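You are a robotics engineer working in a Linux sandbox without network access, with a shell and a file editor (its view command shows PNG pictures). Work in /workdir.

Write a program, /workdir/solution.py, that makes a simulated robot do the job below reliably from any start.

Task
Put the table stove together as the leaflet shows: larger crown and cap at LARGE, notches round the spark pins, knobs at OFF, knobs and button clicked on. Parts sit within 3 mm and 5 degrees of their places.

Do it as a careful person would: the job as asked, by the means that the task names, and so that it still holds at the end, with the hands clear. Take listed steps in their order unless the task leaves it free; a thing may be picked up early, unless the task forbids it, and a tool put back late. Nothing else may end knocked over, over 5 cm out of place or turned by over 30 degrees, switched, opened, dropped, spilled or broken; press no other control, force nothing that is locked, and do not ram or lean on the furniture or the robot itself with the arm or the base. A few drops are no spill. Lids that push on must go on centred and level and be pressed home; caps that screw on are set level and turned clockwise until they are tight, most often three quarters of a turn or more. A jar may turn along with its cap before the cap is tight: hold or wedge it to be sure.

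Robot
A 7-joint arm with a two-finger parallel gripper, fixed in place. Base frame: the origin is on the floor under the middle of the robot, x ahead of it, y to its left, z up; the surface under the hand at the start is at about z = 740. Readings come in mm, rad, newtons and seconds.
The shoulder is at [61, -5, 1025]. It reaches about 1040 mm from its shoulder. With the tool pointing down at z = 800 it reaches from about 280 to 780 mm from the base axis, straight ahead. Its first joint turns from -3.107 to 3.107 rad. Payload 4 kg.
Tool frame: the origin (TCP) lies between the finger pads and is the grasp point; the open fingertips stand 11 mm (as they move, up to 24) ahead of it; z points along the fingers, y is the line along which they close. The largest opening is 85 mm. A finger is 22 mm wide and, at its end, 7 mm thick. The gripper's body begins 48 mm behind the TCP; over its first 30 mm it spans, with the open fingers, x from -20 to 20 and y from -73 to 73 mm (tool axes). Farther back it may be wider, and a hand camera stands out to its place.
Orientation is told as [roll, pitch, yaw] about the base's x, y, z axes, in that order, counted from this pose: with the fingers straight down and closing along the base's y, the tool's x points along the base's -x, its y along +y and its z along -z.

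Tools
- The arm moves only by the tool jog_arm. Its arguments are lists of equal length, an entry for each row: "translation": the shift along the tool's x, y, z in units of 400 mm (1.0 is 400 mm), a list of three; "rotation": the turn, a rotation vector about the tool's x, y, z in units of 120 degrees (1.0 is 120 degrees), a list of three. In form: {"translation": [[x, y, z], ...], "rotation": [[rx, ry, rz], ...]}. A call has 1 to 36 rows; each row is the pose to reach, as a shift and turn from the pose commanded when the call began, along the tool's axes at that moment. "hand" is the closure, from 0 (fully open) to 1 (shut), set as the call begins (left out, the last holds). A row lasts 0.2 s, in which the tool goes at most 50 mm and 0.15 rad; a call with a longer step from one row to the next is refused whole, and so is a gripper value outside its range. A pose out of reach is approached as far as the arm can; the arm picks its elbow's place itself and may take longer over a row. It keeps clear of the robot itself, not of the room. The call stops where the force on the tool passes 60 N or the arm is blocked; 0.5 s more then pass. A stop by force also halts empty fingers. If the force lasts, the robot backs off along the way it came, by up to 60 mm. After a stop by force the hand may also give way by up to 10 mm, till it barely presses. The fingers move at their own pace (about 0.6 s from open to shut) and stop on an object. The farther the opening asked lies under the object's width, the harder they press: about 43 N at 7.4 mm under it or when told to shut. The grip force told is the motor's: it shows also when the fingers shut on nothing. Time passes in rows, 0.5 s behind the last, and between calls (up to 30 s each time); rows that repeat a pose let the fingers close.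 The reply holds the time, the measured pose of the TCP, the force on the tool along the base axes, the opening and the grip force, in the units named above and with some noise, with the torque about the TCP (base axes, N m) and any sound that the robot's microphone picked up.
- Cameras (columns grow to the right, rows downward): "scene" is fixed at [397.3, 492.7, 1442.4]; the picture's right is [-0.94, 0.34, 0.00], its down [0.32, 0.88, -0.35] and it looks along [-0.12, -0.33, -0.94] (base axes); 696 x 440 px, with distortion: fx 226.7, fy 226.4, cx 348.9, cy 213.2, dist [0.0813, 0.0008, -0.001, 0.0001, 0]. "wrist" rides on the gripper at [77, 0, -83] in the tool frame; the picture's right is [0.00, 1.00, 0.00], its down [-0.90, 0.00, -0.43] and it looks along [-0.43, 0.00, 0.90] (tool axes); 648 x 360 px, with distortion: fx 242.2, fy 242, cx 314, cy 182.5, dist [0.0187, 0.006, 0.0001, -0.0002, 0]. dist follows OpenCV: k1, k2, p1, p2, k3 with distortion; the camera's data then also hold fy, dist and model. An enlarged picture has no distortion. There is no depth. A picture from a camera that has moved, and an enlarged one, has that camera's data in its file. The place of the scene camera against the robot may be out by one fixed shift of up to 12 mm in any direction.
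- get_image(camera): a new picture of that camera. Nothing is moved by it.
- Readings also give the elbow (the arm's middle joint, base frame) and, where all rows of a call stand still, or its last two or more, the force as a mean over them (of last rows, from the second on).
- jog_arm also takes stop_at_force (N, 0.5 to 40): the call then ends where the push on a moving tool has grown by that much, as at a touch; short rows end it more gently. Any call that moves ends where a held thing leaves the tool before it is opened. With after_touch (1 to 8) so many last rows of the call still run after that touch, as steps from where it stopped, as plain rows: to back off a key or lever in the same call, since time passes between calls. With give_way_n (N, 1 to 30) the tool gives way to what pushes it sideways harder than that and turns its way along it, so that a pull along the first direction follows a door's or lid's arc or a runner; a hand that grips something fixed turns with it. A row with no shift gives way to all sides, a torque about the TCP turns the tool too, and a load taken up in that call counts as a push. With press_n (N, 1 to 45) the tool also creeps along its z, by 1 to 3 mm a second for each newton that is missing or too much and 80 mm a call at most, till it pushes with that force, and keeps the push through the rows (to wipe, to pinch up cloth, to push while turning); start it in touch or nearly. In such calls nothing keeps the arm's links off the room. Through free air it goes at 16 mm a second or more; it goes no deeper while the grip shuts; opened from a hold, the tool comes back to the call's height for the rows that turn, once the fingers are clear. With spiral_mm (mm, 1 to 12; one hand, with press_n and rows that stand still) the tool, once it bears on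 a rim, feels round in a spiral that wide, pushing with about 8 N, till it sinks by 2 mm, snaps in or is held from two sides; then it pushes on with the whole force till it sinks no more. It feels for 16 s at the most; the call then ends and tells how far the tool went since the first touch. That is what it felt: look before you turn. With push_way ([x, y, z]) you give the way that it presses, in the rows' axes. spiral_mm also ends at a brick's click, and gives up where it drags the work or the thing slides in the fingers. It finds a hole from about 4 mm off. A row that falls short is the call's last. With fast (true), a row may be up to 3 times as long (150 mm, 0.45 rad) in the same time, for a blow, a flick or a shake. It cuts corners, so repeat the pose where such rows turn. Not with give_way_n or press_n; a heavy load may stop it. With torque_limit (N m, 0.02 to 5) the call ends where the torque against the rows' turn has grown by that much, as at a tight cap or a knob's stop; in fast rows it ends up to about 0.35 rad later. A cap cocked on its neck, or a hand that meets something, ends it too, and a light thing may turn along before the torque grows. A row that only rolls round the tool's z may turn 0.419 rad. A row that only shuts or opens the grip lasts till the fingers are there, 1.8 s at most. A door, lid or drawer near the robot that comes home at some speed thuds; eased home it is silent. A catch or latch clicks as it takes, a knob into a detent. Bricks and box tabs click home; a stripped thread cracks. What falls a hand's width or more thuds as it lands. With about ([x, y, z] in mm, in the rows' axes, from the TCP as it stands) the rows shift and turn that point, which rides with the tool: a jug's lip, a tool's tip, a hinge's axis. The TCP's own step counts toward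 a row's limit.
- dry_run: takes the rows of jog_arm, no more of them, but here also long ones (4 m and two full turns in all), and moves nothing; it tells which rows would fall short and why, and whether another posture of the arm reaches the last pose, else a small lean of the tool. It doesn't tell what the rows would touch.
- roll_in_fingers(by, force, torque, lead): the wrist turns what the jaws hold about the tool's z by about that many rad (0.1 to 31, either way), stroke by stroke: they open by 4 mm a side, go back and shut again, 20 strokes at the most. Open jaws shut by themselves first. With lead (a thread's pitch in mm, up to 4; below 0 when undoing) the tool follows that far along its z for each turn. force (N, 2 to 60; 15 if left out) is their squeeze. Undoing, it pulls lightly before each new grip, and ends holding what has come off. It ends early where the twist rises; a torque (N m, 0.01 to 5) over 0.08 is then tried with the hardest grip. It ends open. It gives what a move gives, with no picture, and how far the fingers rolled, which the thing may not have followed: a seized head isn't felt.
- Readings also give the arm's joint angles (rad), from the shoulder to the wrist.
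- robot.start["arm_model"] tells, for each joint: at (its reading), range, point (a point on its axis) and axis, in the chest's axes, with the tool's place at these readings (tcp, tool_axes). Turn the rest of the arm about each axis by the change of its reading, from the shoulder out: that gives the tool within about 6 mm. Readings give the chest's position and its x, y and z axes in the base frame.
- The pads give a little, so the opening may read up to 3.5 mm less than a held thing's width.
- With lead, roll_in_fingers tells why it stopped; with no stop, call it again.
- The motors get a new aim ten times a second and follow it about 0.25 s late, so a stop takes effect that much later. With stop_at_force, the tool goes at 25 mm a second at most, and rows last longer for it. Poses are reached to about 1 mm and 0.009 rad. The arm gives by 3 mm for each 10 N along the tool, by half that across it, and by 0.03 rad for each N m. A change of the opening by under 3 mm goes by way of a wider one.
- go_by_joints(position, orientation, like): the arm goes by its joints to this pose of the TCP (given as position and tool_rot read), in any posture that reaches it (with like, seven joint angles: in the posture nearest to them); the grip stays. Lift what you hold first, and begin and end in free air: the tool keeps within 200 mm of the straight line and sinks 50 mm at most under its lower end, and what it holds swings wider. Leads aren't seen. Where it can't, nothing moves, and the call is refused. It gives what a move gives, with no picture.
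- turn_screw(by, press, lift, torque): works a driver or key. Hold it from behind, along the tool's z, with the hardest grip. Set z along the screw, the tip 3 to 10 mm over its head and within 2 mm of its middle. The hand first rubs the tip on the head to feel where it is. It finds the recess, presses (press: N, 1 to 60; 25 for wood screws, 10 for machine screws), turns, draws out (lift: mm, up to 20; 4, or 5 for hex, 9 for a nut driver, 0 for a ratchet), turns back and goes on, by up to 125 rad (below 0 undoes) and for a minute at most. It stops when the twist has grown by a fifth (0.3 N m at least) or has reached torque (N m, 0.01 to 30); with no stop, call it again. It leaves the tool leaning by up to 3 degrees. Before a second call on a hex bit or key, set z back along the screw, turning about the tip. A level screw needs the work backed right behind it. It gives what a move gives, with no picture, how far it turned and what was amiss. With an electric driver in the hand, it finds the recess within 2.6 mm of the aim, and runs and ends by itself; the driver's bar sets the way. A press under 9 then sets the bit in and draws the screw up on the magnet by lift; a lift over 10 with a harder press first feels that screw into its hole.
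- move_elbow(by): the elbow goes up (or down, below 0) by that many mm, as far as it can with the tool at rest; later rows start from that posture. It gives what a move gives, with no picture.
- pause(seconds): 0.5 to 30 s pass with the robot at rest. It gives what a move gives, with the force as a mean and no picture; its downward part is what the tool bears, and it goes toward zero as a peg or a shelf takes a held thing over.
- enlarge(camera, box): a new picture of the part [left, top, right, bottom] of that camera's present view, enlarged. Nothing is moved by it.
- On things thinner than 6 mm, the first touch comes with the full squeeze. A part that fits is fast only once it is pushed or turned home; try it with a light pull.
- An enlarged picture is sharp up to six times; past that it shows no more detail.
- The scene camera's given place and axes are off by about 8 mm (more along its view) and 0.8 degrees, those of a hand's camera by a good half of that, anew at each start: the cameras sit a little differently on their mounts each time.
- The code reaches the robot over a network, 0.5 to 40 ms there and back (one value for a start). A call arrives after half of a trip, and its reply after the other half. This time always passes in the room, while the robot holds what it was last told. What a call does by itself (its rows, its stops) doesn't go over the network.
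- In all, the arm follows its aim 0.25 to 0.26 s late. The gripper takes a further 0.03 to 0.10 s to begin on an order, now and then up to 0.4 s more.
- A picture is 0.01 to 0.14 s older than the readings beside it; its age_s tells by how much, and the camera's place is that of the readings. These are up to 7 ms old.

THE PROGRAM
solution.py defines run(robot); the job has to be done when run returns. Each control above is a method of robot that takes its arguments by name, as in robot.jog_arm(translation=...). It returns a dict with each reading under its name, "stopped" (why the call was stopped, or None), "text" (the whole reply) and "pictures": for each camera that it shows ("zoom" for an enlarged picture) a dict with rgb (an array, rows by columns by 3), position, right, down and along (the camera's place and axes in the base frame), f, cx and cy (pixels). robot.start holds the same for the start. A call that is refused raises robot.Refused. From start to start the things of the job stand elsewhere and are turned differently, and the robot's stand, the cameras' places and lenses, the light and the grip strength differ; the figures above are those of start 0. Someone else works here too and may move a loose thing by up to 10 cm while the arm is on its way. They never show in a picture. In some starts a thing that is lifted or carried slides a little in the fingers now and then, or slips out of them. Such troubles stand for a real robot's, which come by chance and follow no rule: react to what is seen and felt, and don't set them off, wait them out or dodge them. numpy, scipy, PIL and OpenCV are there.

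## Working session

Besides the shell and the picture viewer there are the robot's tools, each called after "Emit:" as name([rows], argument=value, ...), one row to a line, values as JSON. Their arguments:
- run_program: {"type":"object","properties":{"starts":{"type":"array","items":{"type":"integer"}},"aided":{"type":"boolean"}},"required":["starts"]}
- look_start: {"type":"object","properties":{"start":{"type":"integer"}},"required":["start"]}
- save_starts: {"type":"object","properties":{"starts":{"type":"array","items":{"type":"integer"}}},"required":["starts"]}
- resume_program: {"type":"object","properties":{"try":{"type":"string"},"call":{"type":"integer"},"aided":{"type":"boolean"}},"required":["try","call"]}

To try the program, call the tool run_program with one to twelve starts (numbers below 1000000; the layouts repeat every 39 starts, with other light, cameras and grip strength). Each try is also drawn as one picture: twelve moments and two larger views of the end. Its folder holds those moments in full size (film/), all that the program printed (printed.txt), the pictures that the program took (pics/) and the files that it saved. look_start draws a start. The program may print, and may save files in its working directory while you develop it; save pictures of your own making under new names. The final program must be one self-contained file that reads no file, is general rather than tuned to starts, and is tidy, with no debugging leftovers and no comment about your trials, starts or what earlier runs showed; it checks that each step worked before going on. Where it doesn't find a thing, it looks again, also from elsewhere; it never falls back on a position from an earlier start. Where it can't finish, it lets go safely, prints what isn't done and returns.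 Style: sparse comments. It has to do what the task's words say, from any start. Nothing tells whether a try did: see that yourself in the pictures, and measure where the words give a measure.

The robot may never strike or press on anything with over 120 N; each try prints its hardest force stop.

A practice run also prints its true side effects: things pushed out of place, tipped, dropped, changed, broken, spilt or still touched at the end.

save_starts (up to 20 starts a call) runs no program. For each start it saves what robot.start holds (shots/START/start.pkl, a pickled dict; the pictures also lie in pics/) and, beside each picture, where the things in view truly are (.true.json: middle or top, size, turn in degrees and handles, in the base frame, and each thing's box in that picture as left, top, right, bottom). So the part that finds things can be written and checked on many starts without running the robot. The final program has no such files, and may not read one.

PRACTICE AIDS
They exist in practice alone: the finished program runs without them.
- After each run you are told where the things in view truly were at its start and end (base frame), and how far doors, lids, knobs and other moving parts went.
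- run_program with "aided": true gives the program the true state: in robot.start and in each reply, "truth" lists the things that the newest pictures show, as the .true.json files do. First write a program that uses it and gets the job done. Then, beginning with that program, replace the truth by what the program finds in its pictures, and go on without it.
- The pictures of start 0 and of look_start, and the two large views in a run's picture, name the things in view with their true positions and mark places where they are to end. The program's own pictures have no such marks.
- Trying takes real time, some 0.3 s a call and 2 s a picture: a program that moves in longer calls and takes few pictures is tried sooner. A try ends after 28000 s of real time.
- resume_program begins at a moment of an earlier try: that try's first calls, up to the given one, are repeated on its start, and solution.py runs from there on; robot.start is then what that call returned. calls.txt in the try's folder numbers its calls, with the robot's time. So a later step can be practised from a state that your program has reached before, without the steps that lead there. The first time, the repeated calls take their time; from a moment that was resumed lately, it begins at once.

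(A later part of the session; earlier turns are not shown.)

```bash
cd /workdir; ls; ls src old; cat build.sh; wc -l src/*.py solution.py
```

```text
ba1.py
base.py
build.sh
data.py
dev.py
dr.py
e1.py
ed.py
kin.py
lg.sh
mont.py
old
pics
rp.py
runs
shots
sl.py
solution.py
src
start0
t1.py
t10.py
t11.py
t12.py
t13.py
t14.py
t15.py
t16.py
t17.py
t18.py
t19.py
t2.py
t20.py
t21.py
t22.py
t23.py
t24.py
t25.py
t26.py
t27.py
t28.py
t29.py
t3.py
t30.py
t31.py
t32.py
t33.py
t34.py
t35.py
t36.py
t37.py
t38.py
t39.py
t4.py
t40.py
t41.py
t42.py
t43.py
t44.py
t45.py
t46.py
t47.py
t48.py
t49.py
t5.py
t50.py
t51.py
t52.py
t53.py
t54.py
t6.py
t7.py
t8.py
t9.py
tab2.py
v
vis0.py
old:
an1.py
ba0.py
geo.py
geo2.py
geo3.py
src_022
src_024
src_027
src_029
src_033
src_035
src_ctx5
tab.py

src:
a_arm.py
b_view.py
c_stove.py
d_parts.py
e_world.py
f_job.py
g_fit.py
x_collect.py
x_dev.py
x_drag.py
x_drop.py
x_exp.py
x_log.py
x_topple.py
#!/bin/bash
cd /workdir; cat src/[a-h]_*.py ${@} > solution.py; python3 -c "import ast;ast.parse(open('solution.py').read())"; wc -l solution.py
   320 src/a_arm.py
   328 src/b_view.py
    74 src/c_stove.py
   369 src/d_parts.py
   227 src/e_world.py
   197 src/f_job.py
   328 src/g_fit.py
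    53 src/x_collect.py
    64 src/x_dev.py
    17 src/x_drag.py
    37 src/x_drop.py
    20 src/x_exp.py
    16 src/x_log.py
    52 src/x_topple.py
  1907 solution.py
  4009 total
```

```bash
cd /workdir; ls runs | tail -20; for s in 135 140 132; do echo == $s; grep -n ">>>" runs/035_start$s/log.txt | head -60; done
```

```text
033_start126
033_start127
033_start128
033_start129
034_start126
034_start127
034_start128
034_start129
035_start130
035_start131
035_start132
035_start133
035_start134
035_start135
035_start136
035_start137
035_start138
035_start139
035_start140
035_start141
== 135
95:>>> Trying again: something is in the way at the large crown.
99:>>> search large crown level
192:>>> UNSEATED small crown
193:>>> Trying again: the small crown does not sit right.
209:>>> search small crown stray
339:>>> Trying again: the arm was stopped on its way: stopped in row 7: the held thing left the tool; the commanded pose is now the measured one.
343:>>> search pan support misses
346:>>> search pan support level
544:>>> The stove is put together.
== 140
116:>>> search large crown misses
124:>>> search large crown misses
133:>>> search large crown misses
141:>>> search large crown misses
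150:>>> search large crown misses
153:>>> search large crown level
199:>>> Trying again: the arm was stopped on its way: stopped in row 9: the held thing left the tool; the commanded pose is now the measured one.
203:>>> search small crown level
211:>>> dragged small crown [ 654.89 -234.45  740.24]
215:>>> search small crown level
260:>>> Trying again: the arm was stopped on its way: stopped in row 9: the held thing left the tool; the commanded pose is now the measured one.
276:>>> search large cap stray
350:>>> Trying again: the arm was stopped on its way: stopped in row 7: the held thing left the tool; the commanded pose is now the measured one.
353:>>> search pan support misses
356:>>> search pan support level
578:>>> The stove is put together.
== 132
448:>>> The stove is put together.
```

```bash
cd /workdir; cat src/a_arm.py
```

```text
"""Puts the table stove together: drip pans, crowns, caps, pan supports, bezels, knobs, button.

Lengths are in mm and angles in rad. A pose is a 4 x 4 matrix in the base frame. A part's frame
lies in the middle of its underside; the stove's lies on its top plate, with y toward the back.
"""
import itertools
import math

import cv2
import numpy as np
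from scipy.optimize import least_squares
from scipy.spatial.transform import Rotation


class Trouble(Exception):
    """A step did not go as planned, and may be tried again."""


class Stuck(Exception):
    """The job cannot go on."""


# ---------------------------------------------------------------- geometry

def wrap(angle, period=2 * math.pi):
    return (angle + period / 2) % period - period / 2


def length(vector):
    return float(np.linalg.norm(vector))


def shift(x=0.0, y=0.0, z=0.0):
    pose = np.eye(4)
    pose[:3, 3] = x, y, z
    return pose


def turn(x=0.0, y=0.0, z=0.0):
    pose = np.eye(4)
    pose[:3, :3] = cv2.Rodrigues(np.array([x, y, z], float))[0]
    return pose


def step(six):
    return shift(*six[:3]) @ turn(*six[3:6])


def difference(a, b):
    """Shift and rotation vector that lead from pose a to pose b, in a's axes."""
    d = np.linalg.inv(a) @ b
    return np.r_[d[:3, 3], Rotation.from_matrix(d[:3, :3]).as_rotvec()]


def size(change):
    """How far a shift and turn moves the rim of a part."""
    return length(change * [1, 1, 1, 40, 40, 40])


def carry(pose, points):
    return np.asarray(points, float) @ pose[:3, :3].T + pose[:3, 3]


def local(pose, points):
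    return (np.asarray(points, float) - pose[:3, 3]) @ pose[:3, :3]


def heading(pose):
    return math.atan2(pose[1, 0], pose[0, 0])


def lean(pose):
    return math.acos(np.clip(pose[2, 2], -1, 1))


def raised(pose, height):
    return shift(z=height) @ pose


def circle(radius, z, count=48):
    angles = np.arange(count) * 2 * math.pi / count
    return np.c_[radius * np.cos(angles), radius * np.sin(angles), np.full(count, float(z))]


def box(xs, ys, zs):
    return np.array(list(itertools.product(xs, ys, zs)), float)


class Block:
    """An upright obstacle with rounded corners, hollow if it has a wall."""

    def __init__(self, pose, half, top, rounding=None, wall=None):
        self.pose, self.half, self.top, self.wall = pose, np.broadcast_to(half, 2), top, wall
        self.rounding = min(self.half) if rounding is None else rounding

    def gap(self, points):
        """How far the points are from it. Heights are known better, and so count more."""
        points = local(self.pose, points)
        x, y = (np.abs(points[..., k]) - self.half[k] + self.rounding for k in (0, 1))
        side = np.hypot(np.maximum(x, 0), np.maximum(y, 0)) + np.minimum(np.maximum(x, y), 0) - self.rounding
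        if self.wall:
            side = np.maximum(side, -side - self.wall)
        return np.maximum(side, 2.5 * (points[..., 2] - self.top))


# ---------------------------------------------------------------- arm

SHOULDER = np.array([60.0, 0.0, 1024.8])
UPPER_ARM, FOREARM, HAND = 420.8, 314.3, 309.6
NEAREST, FARTHEST = 253.0, 724.0
DOWN = turn(x=math.pi)
CAMERA = np.array([77.0, 0.0, -83.0])
FULL_OPENING = 85.0


def fingertip(opening):
    """How far the fingertips stand ahead of the TCP."""
    return math.sqrt(57.15 ** 2 - (opening / 2 - 4.9) ** 2) - 32.04


def hand_points(width, opening):
    """Points on the hand's surface in the tool frame, open around a thing of that width."""
    y, z = opening / 2, fingertip(width)
    side = np.r_[box(np.linspace(-11, 11, 5), (y, y + 3.5, y + 7), (z,)),
                 box((-11, 11), (y, y + 7), z - np.array([5, 10, 17, 25, 38])),
                 box((-8, -4, 0, 4, 8), (y + 14,), (z - 5,)), box((-8, 8), (y + 10,), (z - 3,)),
                 box((-8, 8), (y + 14,), (z - 20, z - 38)),
                 box((-20, 0, 20), (y, y + 16, y + 32), (z - 42,)), box((-20, 20), (0, 37, 73), (-60,)),
                 box((60, 100), (0, 20), (-65, -115)), box((-65,), (0, 20), (-85, -130)), box((80,), (25,), (-160,))]
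    return np.concatenate([side, side * [1, -1, 1]] + [circle(48, z, 8) for z in (-75, -150, -230, -310)])


def wrist_of(tool):
    return tool[:3, 3] - HAND * tool[:3, 2] - SHOULDER


def azimuth(point):
    return math.atan2(point[1] - SHOULDER[1], point[0] - SHOULDER[0])


def posture(tool):
    """Joint angles with the elbow up."""
    wrist = wrist_of(tool)
    span = length(wrist)
    swing = math.atan2(wrist[1], wrist[0])
    bend = math.acos(np.clip((span ** 2 - UPPER_ARM ** 2 - FOREARM ** 2) / (2 * UPPER_ARM * FOREARM), -1, 1))
    lift = math.acos(wrist[2] / span) - math.atan2(FOREARM * math.sin(bend), UPPER_ARM + FOREARM * math.cos(bend))
    m = turn(y=-lift - bend) @ turn(z=-swing) @ tool @ turn(z=math.pi)
    return np.array([swing, lift, 0.0, bend, -math.atan2(m[1, 2], m[0, 2]),
                     math.acos(np.clip(m[2, 2], -1, 1)), -math.atan2(m[2, 1], -m[2, 0])])


def reach_at(height):
    """How near and how far out the wrist may be at that height over the shoulder.

    The upper arm keeps leaning forward: past the upright, the shoulder would wind itself up.
    """
    elbow = UPPER_ARM * np.array([math.sin(0.13), math.cos(0.13)])
    near = max(math.sqrt(max(NEAREST ** 2 - height ** 2, 0)),
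               elbow[0] + math.sqrt(max(FOREARM ** 2 - (elbow[1] - height) ** 2, 0)))
    return near, math.sqrt(max(FARTHEST ** 2 - height ** 2, 0))


def wrist_bend(tool):
    """How far the hand is bent down from the forearm. Near 0 the wrist may flip over."""
    q = posture(tool)
    return q[5] * math.cos(q[4])


def reachable(tool, bend=0.17):
    wrist = wrist_of(tool)
    near, far = reach_at(wrist[2])
    if not near <= length(wrist[:2]) <= far:
        return False
    q = posture(tool)
    return wrist_bend(tool) > bend and abs(q[4]) < 1.3 and q[5] < 1.97 and abs(q[6]) < 2.65


def within_reach(tool):
    """The pose, moved toward or away from the robot as far as the reach and the wrist demand."""
    wrist = wrist_of(tool)
    near, far = reach_at(wrist[2])
    radius = length(wrist[:2])
    way = 1 if wrist_bend(tool) < 1 else -1
    for allowed in np.clip(np.clip(radius, near - 5, far + 5) + way * np.arange(0, 100, 3), near - 5, far + 5):
        moved = shift(*wrist[:2] * (allowed / radius - 1)) @ tool
        if wrist_bend(moved) > 0.15 and posture(moved)[5] < 1.99:
            break
    return moved


def spin_and_tilt(tool):
    """The tool's turn about the vertical, counted from outward, and its tilt in its own axes."""
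    axis = np.cross([0, 0, -1], tool[:3, 2])
    tilt = axis / max(length(axis), 1e-9) * math.acos(np.clip(-tool[2, 2], -1, 1))
    plumb = turn(*-tilt) @ tool
    return wrap(heading(plumb) - azimuth(tool[:3, 3])), tilt @ plumb[:3, :3]


class Arm:
    """Moves the tool to poses in the base frame.

    Rows count from the commanded pose, which no reading tells and which the arm meets only to
    about a millimetre, so it is tracked here with a Kalman filter.
    """
    GIVE = np.array([0.15, 0.15, 0.3])      # mm for each newton along the tool's axes
    SCATTER = np.diag([0.6 ** 2] * 3 + [0.002 ** 2] * 3)

    def __init__(self, robot):
        self.robot = robot
        self.sounds = []
        self.read(robot.start)
        self.forget()

    def read(self, reply):
        self.pose = shift(*reply['position'])
        self.pose[:3, :3] = Rotation.from_euler('xyz', reply['tool_rot']).as_matrix() @ np.diag([-1, 1, -1])
        self.joints, self.elbow = np.array(reply['joint angles']), np.array(reply['elbow'])
        self.opening = reply['opening']
        self.force = np.array(reply['contact_force'])
        self.stopped = reply.get('stopped')
        self.short = 'out of reach' in reply['text']
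        self.sounds += str(reply.get('heard', '')).replace(',', ' ').split()

    def twisted(self):
        """Whether the arm has left the posture for which the moves are planned."""
        across = np.cross([0, 0, 1], wrist_of(self.pose))
        return (self.short or self.joints[1] < -0.1 or self.joints[5] < 0
                or abs((self.elbow - SHOULDER) @ across) > 200 * length(across))

    def forget(self):
        self.aim, self.doubt = self.pose.copy(), self.SCATTER.copy()

    def track(self, aim):
        way = aim[:3, 3] - self.aim[:3, 3]
        moved = np.abs(difference(self.aim, aim)).max() > 1e-6
        self.aim = aim
        if not moved or length(self.force) > 8:
            return
        spread = np.eye(6)
        spread[:3, 3:] = np.cross(way, np.eye(3))
        self.doubt = spread @ self.doubt @ spread.T + self.SCATTER * (0.01 + length(way) / 1000)
        gain = self.doubt @ np.linalg.inv(self.doubt + self.SCATTER)
        error = difference(aim, self.pose).reshape(2, 3) @ aim[:3, :3].T
        change = gain @ error.ravel()
        self.aim = aim @ step((change.reshape(2, 3) @ aim[:3, :3]).ravel())
        self.doubt = self.doubt - gain @ self.doubt

    def follow(self, poses, **options):
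        """Runs through the poses; returns whether the last one was reached."""
        while poses:
            rows = np.array([difference(self.aim, pose) for pose in poses[:36]])
            rows /= [400] * 3 + [math.radians(120)] * 3
            count = max(1, np.cumprod(np.abs(rows).max(1) < 0.99).sum())
            self.read(self.robot.jog_arm(translation=rows[:count, :3].tolist(),
                                         rotation=rows[:count, 3:].tolist(), **options))
            if self.stopped or self.short or 'press_n' in options:
                self.forget()
                return False
            self.track(poses[count - 1])
            poses = poses[count:]
        return True

    def line(self, goal, pace=35.0, rest=0, **options):
        way = difference(self.aim, goal)
        count = max(1, math.ceil(length(way[:3]) / pace), math.ceil(length(way[3:]) / 0.12))
        poses = [self.aim @ step(way * k / count) for k in range(1, count + 1)]
        return self.follow(poses + poses[-1:] * rest, **options)

    def route(self, goals):
        """Poses on a way through the goals that never turns the wrist through its stop."""
        poses, start = [], self.aim
        spin, tilt = spin_and_tilt(start)
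        spin = self.joints[6] + wrap(spin - self.joints[6])
        for goal in goals:
            goal_spin, goal_tilt = spin_and_tilt(goal)
            for t in np.linspace(0, 1, 100):
                point = start[:3, 3] * (1 - t) + goal[:3, 3] * t
                facing = azimuth(point) + spin * (1 - t) + goal_spin * t
                poses.append(within_reach(shift(*point) @ turn(z=facing) @ DOWN
                                          @ turn(*tilt * (1 - t) + goal_tilt * t)))
            start, spin, tilt = goal, goal_spin, goal_tilt
        rows = [self.aim]
        for pose, following in zip(poses, poses[1:]):
            way = difference(rows[-1], following)
            if length(way[:3]) > 36 or length(way[3:]) > 0.12:
                rows.append(pose)
        return rows[1:] + poses[-1:]

    def sweep(self, goals):
        """Goes through free air by way of the goals."""
        rows = self.route(goals)
        if not self.follow(rows + rows[-1:]):
            raise Trouble(f'the arm was stopped on its way: {self.stopped or "out of reach"}')
        if length(self.force) > 15:
            raise Trouble('the hand has met something')

    def press(self, force, rows=8, way=np.zeros(3), **options):
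        """Pushes straight down, and goes the way meanwhile."""
        self.follow([shift(*way * k / rows) @ self.aim for k in range(1, rows + 1)],
                    press_n=force, push_way=(-self.aim[2, :3]).tolist(), **options)

    def ease_off(self):
        """Takes back most of a push: as far as the arm has given way to it, so that nothing is lifted."""
        if self.force[2] > 6:
            self.line(self.aim @ shift(*0.85 * self.GIVE * (self.force @ self.aim[:3, :3])), rest=1)
            self.forget()

    def settle(self, goal):
        """Goes to the goal by the joints, into the posture with the elbow up."""
        angles = Rotation.from_matrix(goal[:3, :3] @ np.diag([-1, 1, -1])).as_euler('xyz')
        try:
            self.read(self.robot.go_by_joints(position=goal[:3, 3].tolist(), orientation=angles.tolist(),
                                              like=posture(goal).tolist()))
        except self.robot.Refused as refusal:
            raise Trouble(f'the arm finds no way: {refusal}') from refusal
        self.forget()

    def grip(self, opening):
        self.follow([self.aim] * 4, hand=float(np.clip(1 - opening / FULL_OPENING, 0, 1)))
```

```bash
cd /workdir; cat src/b_view.py src/c_stove.py
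```

```text
# ---------------------------------------------------------------- pictures

# Weights of red, green and blue, and an offset, that make a thing of this colour stand out dark.
GREY, BLACK, RED = (0, 1, 0, 0), (1.4, 0, -0.4, 0), (-1, 1, 0, 140)


def finger_solids(opening):
    """Convex pieces of the two fingers in the tool frame."""
    y, z = opening / 2, fingertip(opening)
    pieces = [np.r_[box((-11, 11), (y, y + 7), (z, z - 38)), box((-8, 8), (y + 14,), (z - 5, z - 38))],
              np.r_[box((-11, 11), (y, y + 14), (z - 36,)), box((-20, 20), (y - 2, y + 32), (z - 42, z - 60))],
              np.r_[box((-20, 20), (y - 2, y + 32), (z - 58,)), box((-20, 20), (0, 73), (-60, -85))]]
    return [piece * [1, side, 1] for piece in pieces for side in (1, -1)]


class View:
    """A picture of the wrist camera, with the camera's pose corrected by its mounting error."""

    def __init__(self, picture, mount, tool, opening):
        self.rgb = np.ascontiguousarray(picture['rgb'])
        self.images = {}
        self.grey = self.image(GREY)
        u, _, v = np.linalg.svd(np.array([picture['right'], picture['down'], picture['along']], float).T)
        self.given = shift(*picture['position'])
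        self.given[:3, :3] = u @ v
        self.focal = np.array([picture['f'], picture.get('fy', picture['f'])])
        self.centre = np.array([picture['cx'], picture['cy']]) - 0.5
        self.distortion = picture.get('dist')
        self.size = np.array(self.grey.shape[::-1])
        self.tool, self.opening = tool, opening
        self.remount(mount)

    def image(self, colour):
        if colour not in self.images:
            mixed = np.maximum(self.rgb @ np.float32(colour[:3]) + colour[3], 0)
            self.images[colour] = cv2.GaussianBlur(mixed, (0, 0), 0.7)
        return self.images[colour]

    def gradient(self, colour, scale):
        """The direction of the brightness gradient over about a millimetre, fading where it is weak."""
        if (colour, scale) not in self.images:
            soft = cv2.GaussianBlur(np.log(self.image(colour) + 25), (0, 0), max(scale, 1))
            field = np.dstack(np.gradient(soft)[::-1]) * max(scale, 1)
            self.images[colour, scale] = field / np.sqrt((field ** 2).sum(2, keepdims=True) + 0.025 ** 2)
        return self.images[colour, scale]

    def remount(self, mount):
        self.camera = self.given @ step(mount)
        self.eye = self.camera[:3, 3]
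        self.clear = np.zeros(self.grey.shape, np.uint8)
        self.clear[2:-2, 2:-2] = 1
        for piece in finger_solids(self.opening):
            self.hide(carry(self.tool, piece + 0.7 * np.sign(piece - piece.mean(0))))

    def hide(self, solid):
        hull = cv2.convexHull(np.clip(self.project(solid), -2e4, 2e4).astype(np.int32))
        cv2.fillConvexPoly(self.clear, hull, 0)

    def project(self, points, camera=None):
        d = local(self.camera if camera is None else camera, points)
        xy = d[..., :2] / np.maximum(d[..., 2:], 1.0)
        if self.distortion is not None:
            k1, k2, p1, p2 = self.distortion[:4]
            x, y = xy[..., 0], xy[..., 1]
            r2 = np.minimum(x * x + y * y, 4.0)
            grow = 1 + k1 * r2 + k2 * r2 * r2 + 2 * p1 * y + 2 * p2 * x
            xy = np.stack([x * grow + p2 * r2, y * grow + p1 * r2], -1)
        return xy * self.focal + self.centre

    def scale(self, point):
        """Pixels for a millimetre at the point."""
        return self.focal[0] / max(local(self.camera, point)[2], 1.0)

    def covers(self, point, other, radius):
        """Whether the other point lies, in the picture, within that radius of the point."""
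        return length(self.project(point) - self.project(other)) < radius * self.scale(point)

    def pick(self, image, pixels):
        flat = np.clip(pixels, -9, 9e3).astype(np.float32).reshape(-1, pixels.shape[-2], 2)
        return cv2.remap(image, flat, None, cv2.INTER_LINEAR).reshape(pixels.shape[:-1] + image.shape[2:])

    def sees(self, pixels):
        return self.pick(self.clear, pixels) > 0

    def brightness(self, points):
        pixels = self.project(points)
        values = self.pick(self.grey, pixels)[self.sees(pixels)]
        return np.median(values) + 10 if len(values) else math.nan


class Plan:
    """A view redrawn as seen from straight above, true to scale at one height."""

    def __init__(self, view, middle, half, grain=1.5, colour=GREY):
        self.view, self.grain = view, grain
        ticks = np.arange(-half, half + grain / 2, grain)
        x, y = np.meshgrid(ticks, ticks)
        self.points = np.stack([x, y, 0 * x], -1) + middle
        pixels = view.project(self.points)
        blur = 0.4 * grain * view.scale(np.asarray(middle))
        self.grey = view.pick(cv2.GaussianBlur(view.image(colour), (0, 0), blur), pixels)
        self.clear = cv2.erode(view.sees(pixels).astype(np.uint8), np.ones((3, 3)))

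    def gradient(self):
        """The direction of the brightness gradient as a complex number, fading where it is weak."""
        soft = cv2.GaussianBlur(np.log(self.grey + 25), (0, 0), 1.0)
        field = (np.gradient(soft, axis=1) + 1j * np.gradient(soft, axis=0)) * self.clear
        return field / np.sqrt(np.abs(field) ** 2 + 0.04 ** 2)

    def match(self, field, points, directions):
        """For each place, how well the field agrees with the directions at the points around it."""
        cells = np.round(points[:, :2] / self.grain).astype(int)
        half = np.abs(cells).max()
        kernel = np.zeros((2 * half + 1, 2 * half + 1), complex)
        np.add.at(kernel, (cells[:, 1] + half, cells[:, 0] + half), directions / len(points))
        return sum(cv2.filter2D(part(field).astype(np.float32), -1, part(kernel).astype(np.float32),
                                borderType=cv2.BORDER_CONSTANT) for part in (np.real, np.imag) if part(kernel).any())

    def poses(self, scores, angles, least, count):
        """The best few places and turns, from a map of scores for each of the angles."""
        score, best = np.max(scores, 0), np.argmax(scores, 0)
        size = 2 * int(12 / self.grain) + 1
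        tops = np.argwhere((score >= cv2.dilate(score, np.ones((size, size)))) & (score > least))
        return [shift(*self.points[cell]) @ turn(z=angles[best[cell]])
                for cell in sorted(map(tuple, tops), key=lambda cell: -score[cell])[:count]]


def outline(solid, flat, most):
    """Points evenly round a solid whose corners show at flat, the directions outward there, and its sides."""
    order = cv2.convexHull(flat.astype(np.float32), returnPoints=False)[:, 0]
    corners, flat = solid[order], flat[order]
    sides = np.roll(flat, -1, 0) - flat
    spans = np.maximum(np.linalg.norm(sides, axis=1), 1e-6)
    outward = sides[:, ::-1] * [1, -1] / spans[:, None]
    count = int(np.clip(spans.sum() / 3, 24, most))
    along = np.interp((np.arange(count) + 0.5) / count * spans.sum(), np.r_[0, spans.cumsum()], np.arange(len(spans) + 1))
    i, t = along.astype(int), (along % 1)[:, None]
    return corners[i] * (1 - t) + np.roll(corners, -1, 0)[i] * t, outward[i], (outward, (outward * flat).sum(1))


class Shape:
    """What a thing looks like: convex solids that stand out dark, lines on it and a bore through it.

    A line is points, directions across it and a sign: 1 where it gets lighter along these
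    directions, 0 where that depends on the light. The solids' outlines have such a sign too.
    From below, the lines under it show instead. A bore is a radius and a height.
    """
    SHIFTS = box(np.arange(-15, 16, 1.5), np.arange(-15, 16, 1.5), (0,))

    def __init__(self, solids=(), lines=(), colour=GREY, bore=None, under=(), sign=1):
        self.solids, self.lines, self.under = list(solids), list(lines), list(under)
        self.colour, self.bore, self.sign = colour, bore, sign
        self.corners = np.concatenate(self.solids + [line[0] for line in self.lines])

    def lines_from(self, eye):
        if not self.bore:
            return self.under if self.under and eye[2] < 0 else self.lines
        points, across, sign = ring_line(self.bore[0], 0, -1, 96)
        points[:, 2] = self.bore[1] * (((eye - points) * across).sum(1) > 0)
        return self.lines + [(points, across, sign)]

    def edges(self, view, pose):
        """Points on the edges in sight, their pixels, the directions across them and their signs."""
        found = []
        hulls = []
        for solid in self.solids:
            pixels = view.project(carry(pose, solid))
            points, outward, hull = outline(solid, pixels, 400 / (1 + len(self.solids) // 3))
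            found.append([points, outward, np.full(len(points), self.sign)])
            hulls.append(hull)
        for k, entry in enumerate(found if len(found) > 1 else ()):
            pixels = view.project(carry(pose, entry[0]))
            bare = np.all([(pixels @ outward.T - offset).max(1) > 1.5
                           for j, (outward, offset) in enumerate(hulls) if j != k], 0)
            found[k] = [column[bare] for column in entry]
        for points, across, sign in self.lines_from(local(pose, view.eye)):
            tangent = np.cross([0, 0, 1], across)
            pixels = view.project(carry(pose, np.stack([points, points + 0.1 * tangent, points + 0.1 * across])))
            normal = (pixels[1] - pixels[0])[:, ::-1] * [1, -1]
            normal *= np.sign((normal * (pixels[2] - pixels[0])).sum(1))[:, None]
            normal /= np.maximum(np.linalg.norm(normal, axis=1), 1e-9)[:, None]
            found.append([points, normal, np.full(len(points), sign)])
        points, across, signs = (np.concatenate(column) for column in zip(*found))
        pixels = view.project(carry(pose, points))
        seen = view.sees(pixels + 2 * across) & view.sees(pixels - 2 * across)
        return points[seen], pixels[seen], across[seen], signs[seen], seen.mean()

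    def aligned(self, views, pose):
        """A score, and the pose shifted to where the edges best meet those of the views."""
        score, normal, pull = 0.0, 0.01 * np.eye(3), np.zeros(3)
        for view in views:
            _, pixels, across, signs, _ = self.edges(view, pose)
            if len(signs):
                scale, few = view.scale(pose[:3, 3]), slice(None, None, 1 + len(signs) // 100)
                field = view.pick(view.gradient(self.colour, round(scale)), pixels[few] + scale * self.SHIFTS[:, None, :2])
                along = (field * across[few]).sum(2)
                scores = np.where(signs[few] == 0, np.abs(along), along * signs[few]).mean(1)
                ray = (pose[:3, 3] - view.eye) / length(pose[:3, 3] - view.eye)
                sideways = np.eye(3) - np.outer(ray, ray)
                score += scores.max()
                normal += sideways
                pull += sideways @ view.camera[:3, :3] @ self.SHIFTS[scores.argmax()]
        return score, shift(*np.linalg.solve(normal, pull)) @ pose


def ring_line(radius, z, sign, count=48, gap=0.0):
    points = circle(radius, z, count)
    points = points[np.abs(np.arctan2(points[:, 1], points[:, 0])) >= gap]
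    return points, points * [1, 1, 0] / radius, sign


def straight_line(start, end, across, count):
    t = (np.arange(count)[:, None] + 0.5) / count
    return np.array(start) * (1 - t) + np.array(end) * t, np.tile(np.array(across, float), (count, 1)), 1


def edge_offsets(view, colour, pixels, across, signs, span):
    """How far the picture's edges lie from the pixels, and how distinct they are (0 to 1)."""
    stride = max(0.5, span / 10)
    offsets = np.arange(-round(span / stride) - 2, round(span / stride) + 3) * stride
    profile = view.pick(view.image(colour), pixels[:, None] + offsets[:, None] * across[:, None])
    slopes = (profile[:, 2:] - profile[:, :-2]) / (2 * stride)
    slopes = np.where(signs[:, None] == 0, np.abs(slopes), slopes * signs[:, None])
    middle = slopes[:, 1:-1]
    crests = np.where((middle >= slopes[:, :-2]) & (middle >= slopes[:, 2:]), middle, 0)
    crests *= np.clip(110 / (profile[:, 2:-2] + 18), 1, 4)      # in the dark, a small step counts for more
    i = (crests * (1 - 0.5 * (offsets[2:-2] / offsets[-2]) ** 2)).argmax(1)
    k = np.arange(len(i))
    before, best, after = slopes[k, i], slopes[k, i + 1], slopes[k, i + 2]
    fine = np.clip(0.5 * (before - after) / np.minimum(before - 2 * best + after, -1e-6), -0.5, 0.5)
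    return offsets[i + 2] + fine * stride, np.clip((crests[k, i] - 1.5) / 4, 0, 1)


class Fit:
    """The pose at which a shape's edges lie on those in the views.

    slack tells how far the pose may be from the guess, as shifts and turns in the axes, a frame on
    the shape. Dark outlines look a little larger or smaller than they are, by swell pixels. Each
    view but the last may be out by some tenths of a millimetre.
    """

    def __init__(self, shape, guess, views, slack, search=4.0, swell=None, axes=np.eye(4)):
        def placed(state):
            return guess @ axes @ step(state) @ np.linalg.inv(axes)

        spreads = np.r_[slack, 0.4 * (swell is None), [0.3, 0.3] * (len(views) - 1), 0, 0]
        weights = np.maximum(spreads, 1e-5) ** -2
        prior = np.zeros(len(spreads))
        prior[6] = swell or 0.0
        state, nudges = prior.copy(), np.diag([0.01] * 3 + [1e-4] * 3)
        self.scores, self.sight = [0.0], 0.0
        for reach in (1.0, 1.0, 0.6, 0.35, 0.2, 0.0, 0.0):
            pose, rows, sights = placed(state), [], []
            for k, view in enumerate(views):
                points, pixels, across, signs, sight = shape.edges(view, pose)
                if len(points) < 8:
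                    continue
                scale, drift = view.scale(pose[:3, 3]), slice(7 + 2 * k, 9 + 2 * k)
                span = max(reach * search * scale, 1.5, 0.5 * scale)
                offsets, distinct = edge_offsets(view, shape.colour, pixels + scale * state[drift], across, signs, span)
                moved = view.project(np.stack([carry(placed(state[:6] + nudge), points) for nudge in nudges]))
                jacobian = np.zeros((len(points), len(state)))
                jacobian[:, :6] = ((moved - pixels) * across).sum(2).T / nudges.diagonal()
                jacobian[:, 6], jacobian[:, drift] = signs, scale * across
                rows.append((jacobian, offsets - state[6] * signs, distinct, span))
                sights.append(sight)
            if not rows:
                break
            change = np.zeros(len(state))
            for narrow in (1.2, 0.8, 0.55, 0.55):
                normal, pull, self.scores = np.diag(weights), weights * (prior - state), []
                for jacobian, offsets, distinct, span in rows:
                    miss = offsets - jacobian @ change
                    trust = distinct * np.clip(1 - (miss / (narrow * span)) ** 2, 0, 1) ** 2
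                    trust *= min(1.0, 60 / len(trust)) / (0.25 * span) ** 2
                    normal += jacobian.T @ (jacobian * trust[:, None])
                    pull += jacobian.T @ (offsets * trust)
                    self.scores.append(np.mean(distinct * (np.abs(miss) < 0.45 * span)))
                change = np.linalg.solve(normal, pull)
            state += change
            self.sight = max(sights)
        self.pose, self.swell, self.change = placed(state), state[6], state[:6]
        self.score = float(np.mean(self.scores))


def plainest(fits, margin=0.08):
    """The first of the fits that is about as good as the best."""
    best = max(fit.score for fit in fits)
    return next(fit for fit in fits if fit.score >= best - margin)


class Eye:
    """The wrist camera."""
    RAY = 0.17      # the line of sight that is used, off the tool's z: clear of the fingers

    def __init__(self, arm):
        self.arm = arm
        self.mount = np.zeros(6)
        picture = arm.robot.get_image(camera='wrist')['pictures']['wrist']
        self.wide = View(picture, self.mount, arm.pose, arm.opening)
        self.in_tool = np.linalg.inv(arm.pose) @ self.wide.given

    def picture(self, points=None, margin=10.0):
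        """A new picture, enlarged around the points if there are any."""
        if points is None:
            picture = self.arm.robot.get_image(camera='wrist')['pictures']['wrist']
        else:
            camera = self.arm.pose @ self.in_tool @ step(self.mount)
            pixels = self.wide.project(points, camera)
            border = margin * self.wide.focal[0] / length(points.mean(0) - camera[:3, 3])
            size = np.clip(np.ptp(pixels, axis=0) + 2 * border, self.wide.size / 6, self.wide.size)
            corner = np.clip((pixels.min(0) + pixels.max(0) - size) / 2, 0, self.wide.size - size)
            frame = [int(value) for value in np.r_[corner, corner + size]]
            picture = self.arm.robot.enlarge(camera='wrist', box=frame)['pictures']['zoom']
        given = View(picture, self.mount, self.arm.pose, self.arm.opening).given
        return View(picture, self.mount, given @ np.linalg.inv(self.in_tool), self.arm.opening)

    def viewpoints(self, target, distance, facing=None, slant=0.0):
        """Tool poses in reach that show the target, as nearly at this slant as can be."""
        facing = azimuth(target) if facing is None else facing
        for extra in sorted(np.arange(-0.8, 0.81, 0.08), key=abs):
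            tool = turn(z=facing) @ DOWN @ turn(y=self.RAY + slant + extra)
            ray = np.array([-math.sin(self.RAY), 0, math.cos(self.RAY)])
            tool[:3, 3] = target - carry(tool, CAMERA + distance * ray)
            if reachable(tool, bend=0.42):
                yield tool


# ---------------------------------------------------------------- the stove

STOVE_HEIGHT = 54.6
FOOT_RINGS = box((-191, -29, 29, 191), (-61, 101), (0,))
RING = Shape([np.r_[circle(9.5, 0), circle(9.5, 4)]])
BURNER_X, BURNER_Y, CONTROL_Y = 110.0, 20.0, -107.0


def ring_places(view, middle):
    """Where the view shows something like the black rings for the supports' feet."""
    plan = Plan(view, middle + [0, 0, 2], 520)
    outer, inner = circle(10, 0), circle(5.5, 0)
    outward = np.exp(1j * np.arctan2(outer[:, 1], outer[:, 0]))
    field = plan.gradient()
    score = np.minimum(plan.match(field, outer, outward), plan.match(field, inner, -outward))
    return np.array([pose[:3, 3] - [0, 0, 2] for pose in plan.poses([score], [0], 0.45, 24)]).reshape(-1, 3)


def stove_from_rings(places):
    """The stove's pose that explains most places, at least five, and these places by their rings."""
    best, most = (None, []), 4.0
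    for a, b in itertools.permutations(places, 2):
        for i, j in itertools.combinations(FOOT_RINGS, 2):
            scale = length(b - a) / length(j - i)
            if length(j - i) < 100 or abs(scale - 1) > 0.08:
                continue
            facing = math.atan2(*(b - a)[1::-1]) - math.atan2(*(j - i)[1::-1])
            pose = shift(*(a + b) / 2) @ turn(z=facing) @ shift(*-scale * (i + j) / 2)
            misses = np.linalg.norm(carry(pose, scale * FOOT_RINGS)[:, None] - places, axis=2)
            count = np.sum((misses.min(1) < 8) * (1 - misses.min(1) / 100))
            if count > most and pose[:2, 1] @ (pose[:2, 3] - SHOULDER[:2]) > 0:
                pairs = [(ring, places[row.argmin()]) for ring, row in zip(FOOT_RINGS, misses) if row.min() < 8]
                best, most = (pose, pairs), count
    return best


def ring_sightings(view, pairs):
    """For each ring that shows near its place: the view, its middle on the stove and its pixel."""
    fits = [(ring, Fit(RING, shift(*place), [view], [4, 4, 0, 0, 0, 0], 3.5)) for ring, place in pairs]
    return [(view, ring + [0, 0, 2], view.project(carry(fit.pose, [0, 0, 2])))
            for ring, fit in fits if fit.score > 0.85 and fit.sight > 0.95]


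def calibrate(views, stove):
    """The camera's mounting error and the stove's pose from the rings in the views, or None."""
    def placed(x):
        return stove @ shift(*x[6:9]) @ turn(z=x[9])

    def misses(x):
        mount, pose = step(x), placed(x)
        return np.concatenate([view.project(carry(pose, point), view.given @ mount) - pixel
                               for view, point, pixel in sightings])

    x = np.zeros(10)
    matches = [stove_from_rings(ring_places(view, stove[:3, 3]))[1] for view in views]
    for _ in range(2):
        sightings = [entry for view, pairs in zip(views, matches) for entry in ring_sightings(view, pairs)]
        if len(sightings) < 18:
            return None
        x = least_squares(misses, x, loss='soft_l1', f_scale=0.3, x_scale=[1] * 3 + [0.003] * 3 + [1] * 3 + [0.003]).x
        for view in views:
            view.remount(x[:6])
        matches = [list(zip(FOOT_RINGS, carry(placed(x), FOOT_RINGS)))] * len(views)
    return (x[:6], placed(x)) if np.median(np.abs(misses(x))) < 0.3 else None


def large_side(views, stove):
    """The side of the stove, -1 or 1, on which the burner has the wider bore."""
    def fit(side, radius):
        burner = stove @ shift(side * BURNER_X, BURNER_Y)
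        return Fit(Shape(lines=[ring_line(radius, 16, 0)]), burner, views, [0.3, 0.3, 0, 0, 0, 0], 1.0).score
    return max((-1, 1), key=lambda side: fit(side, 15.5) + fit(-side, 11.5))
```

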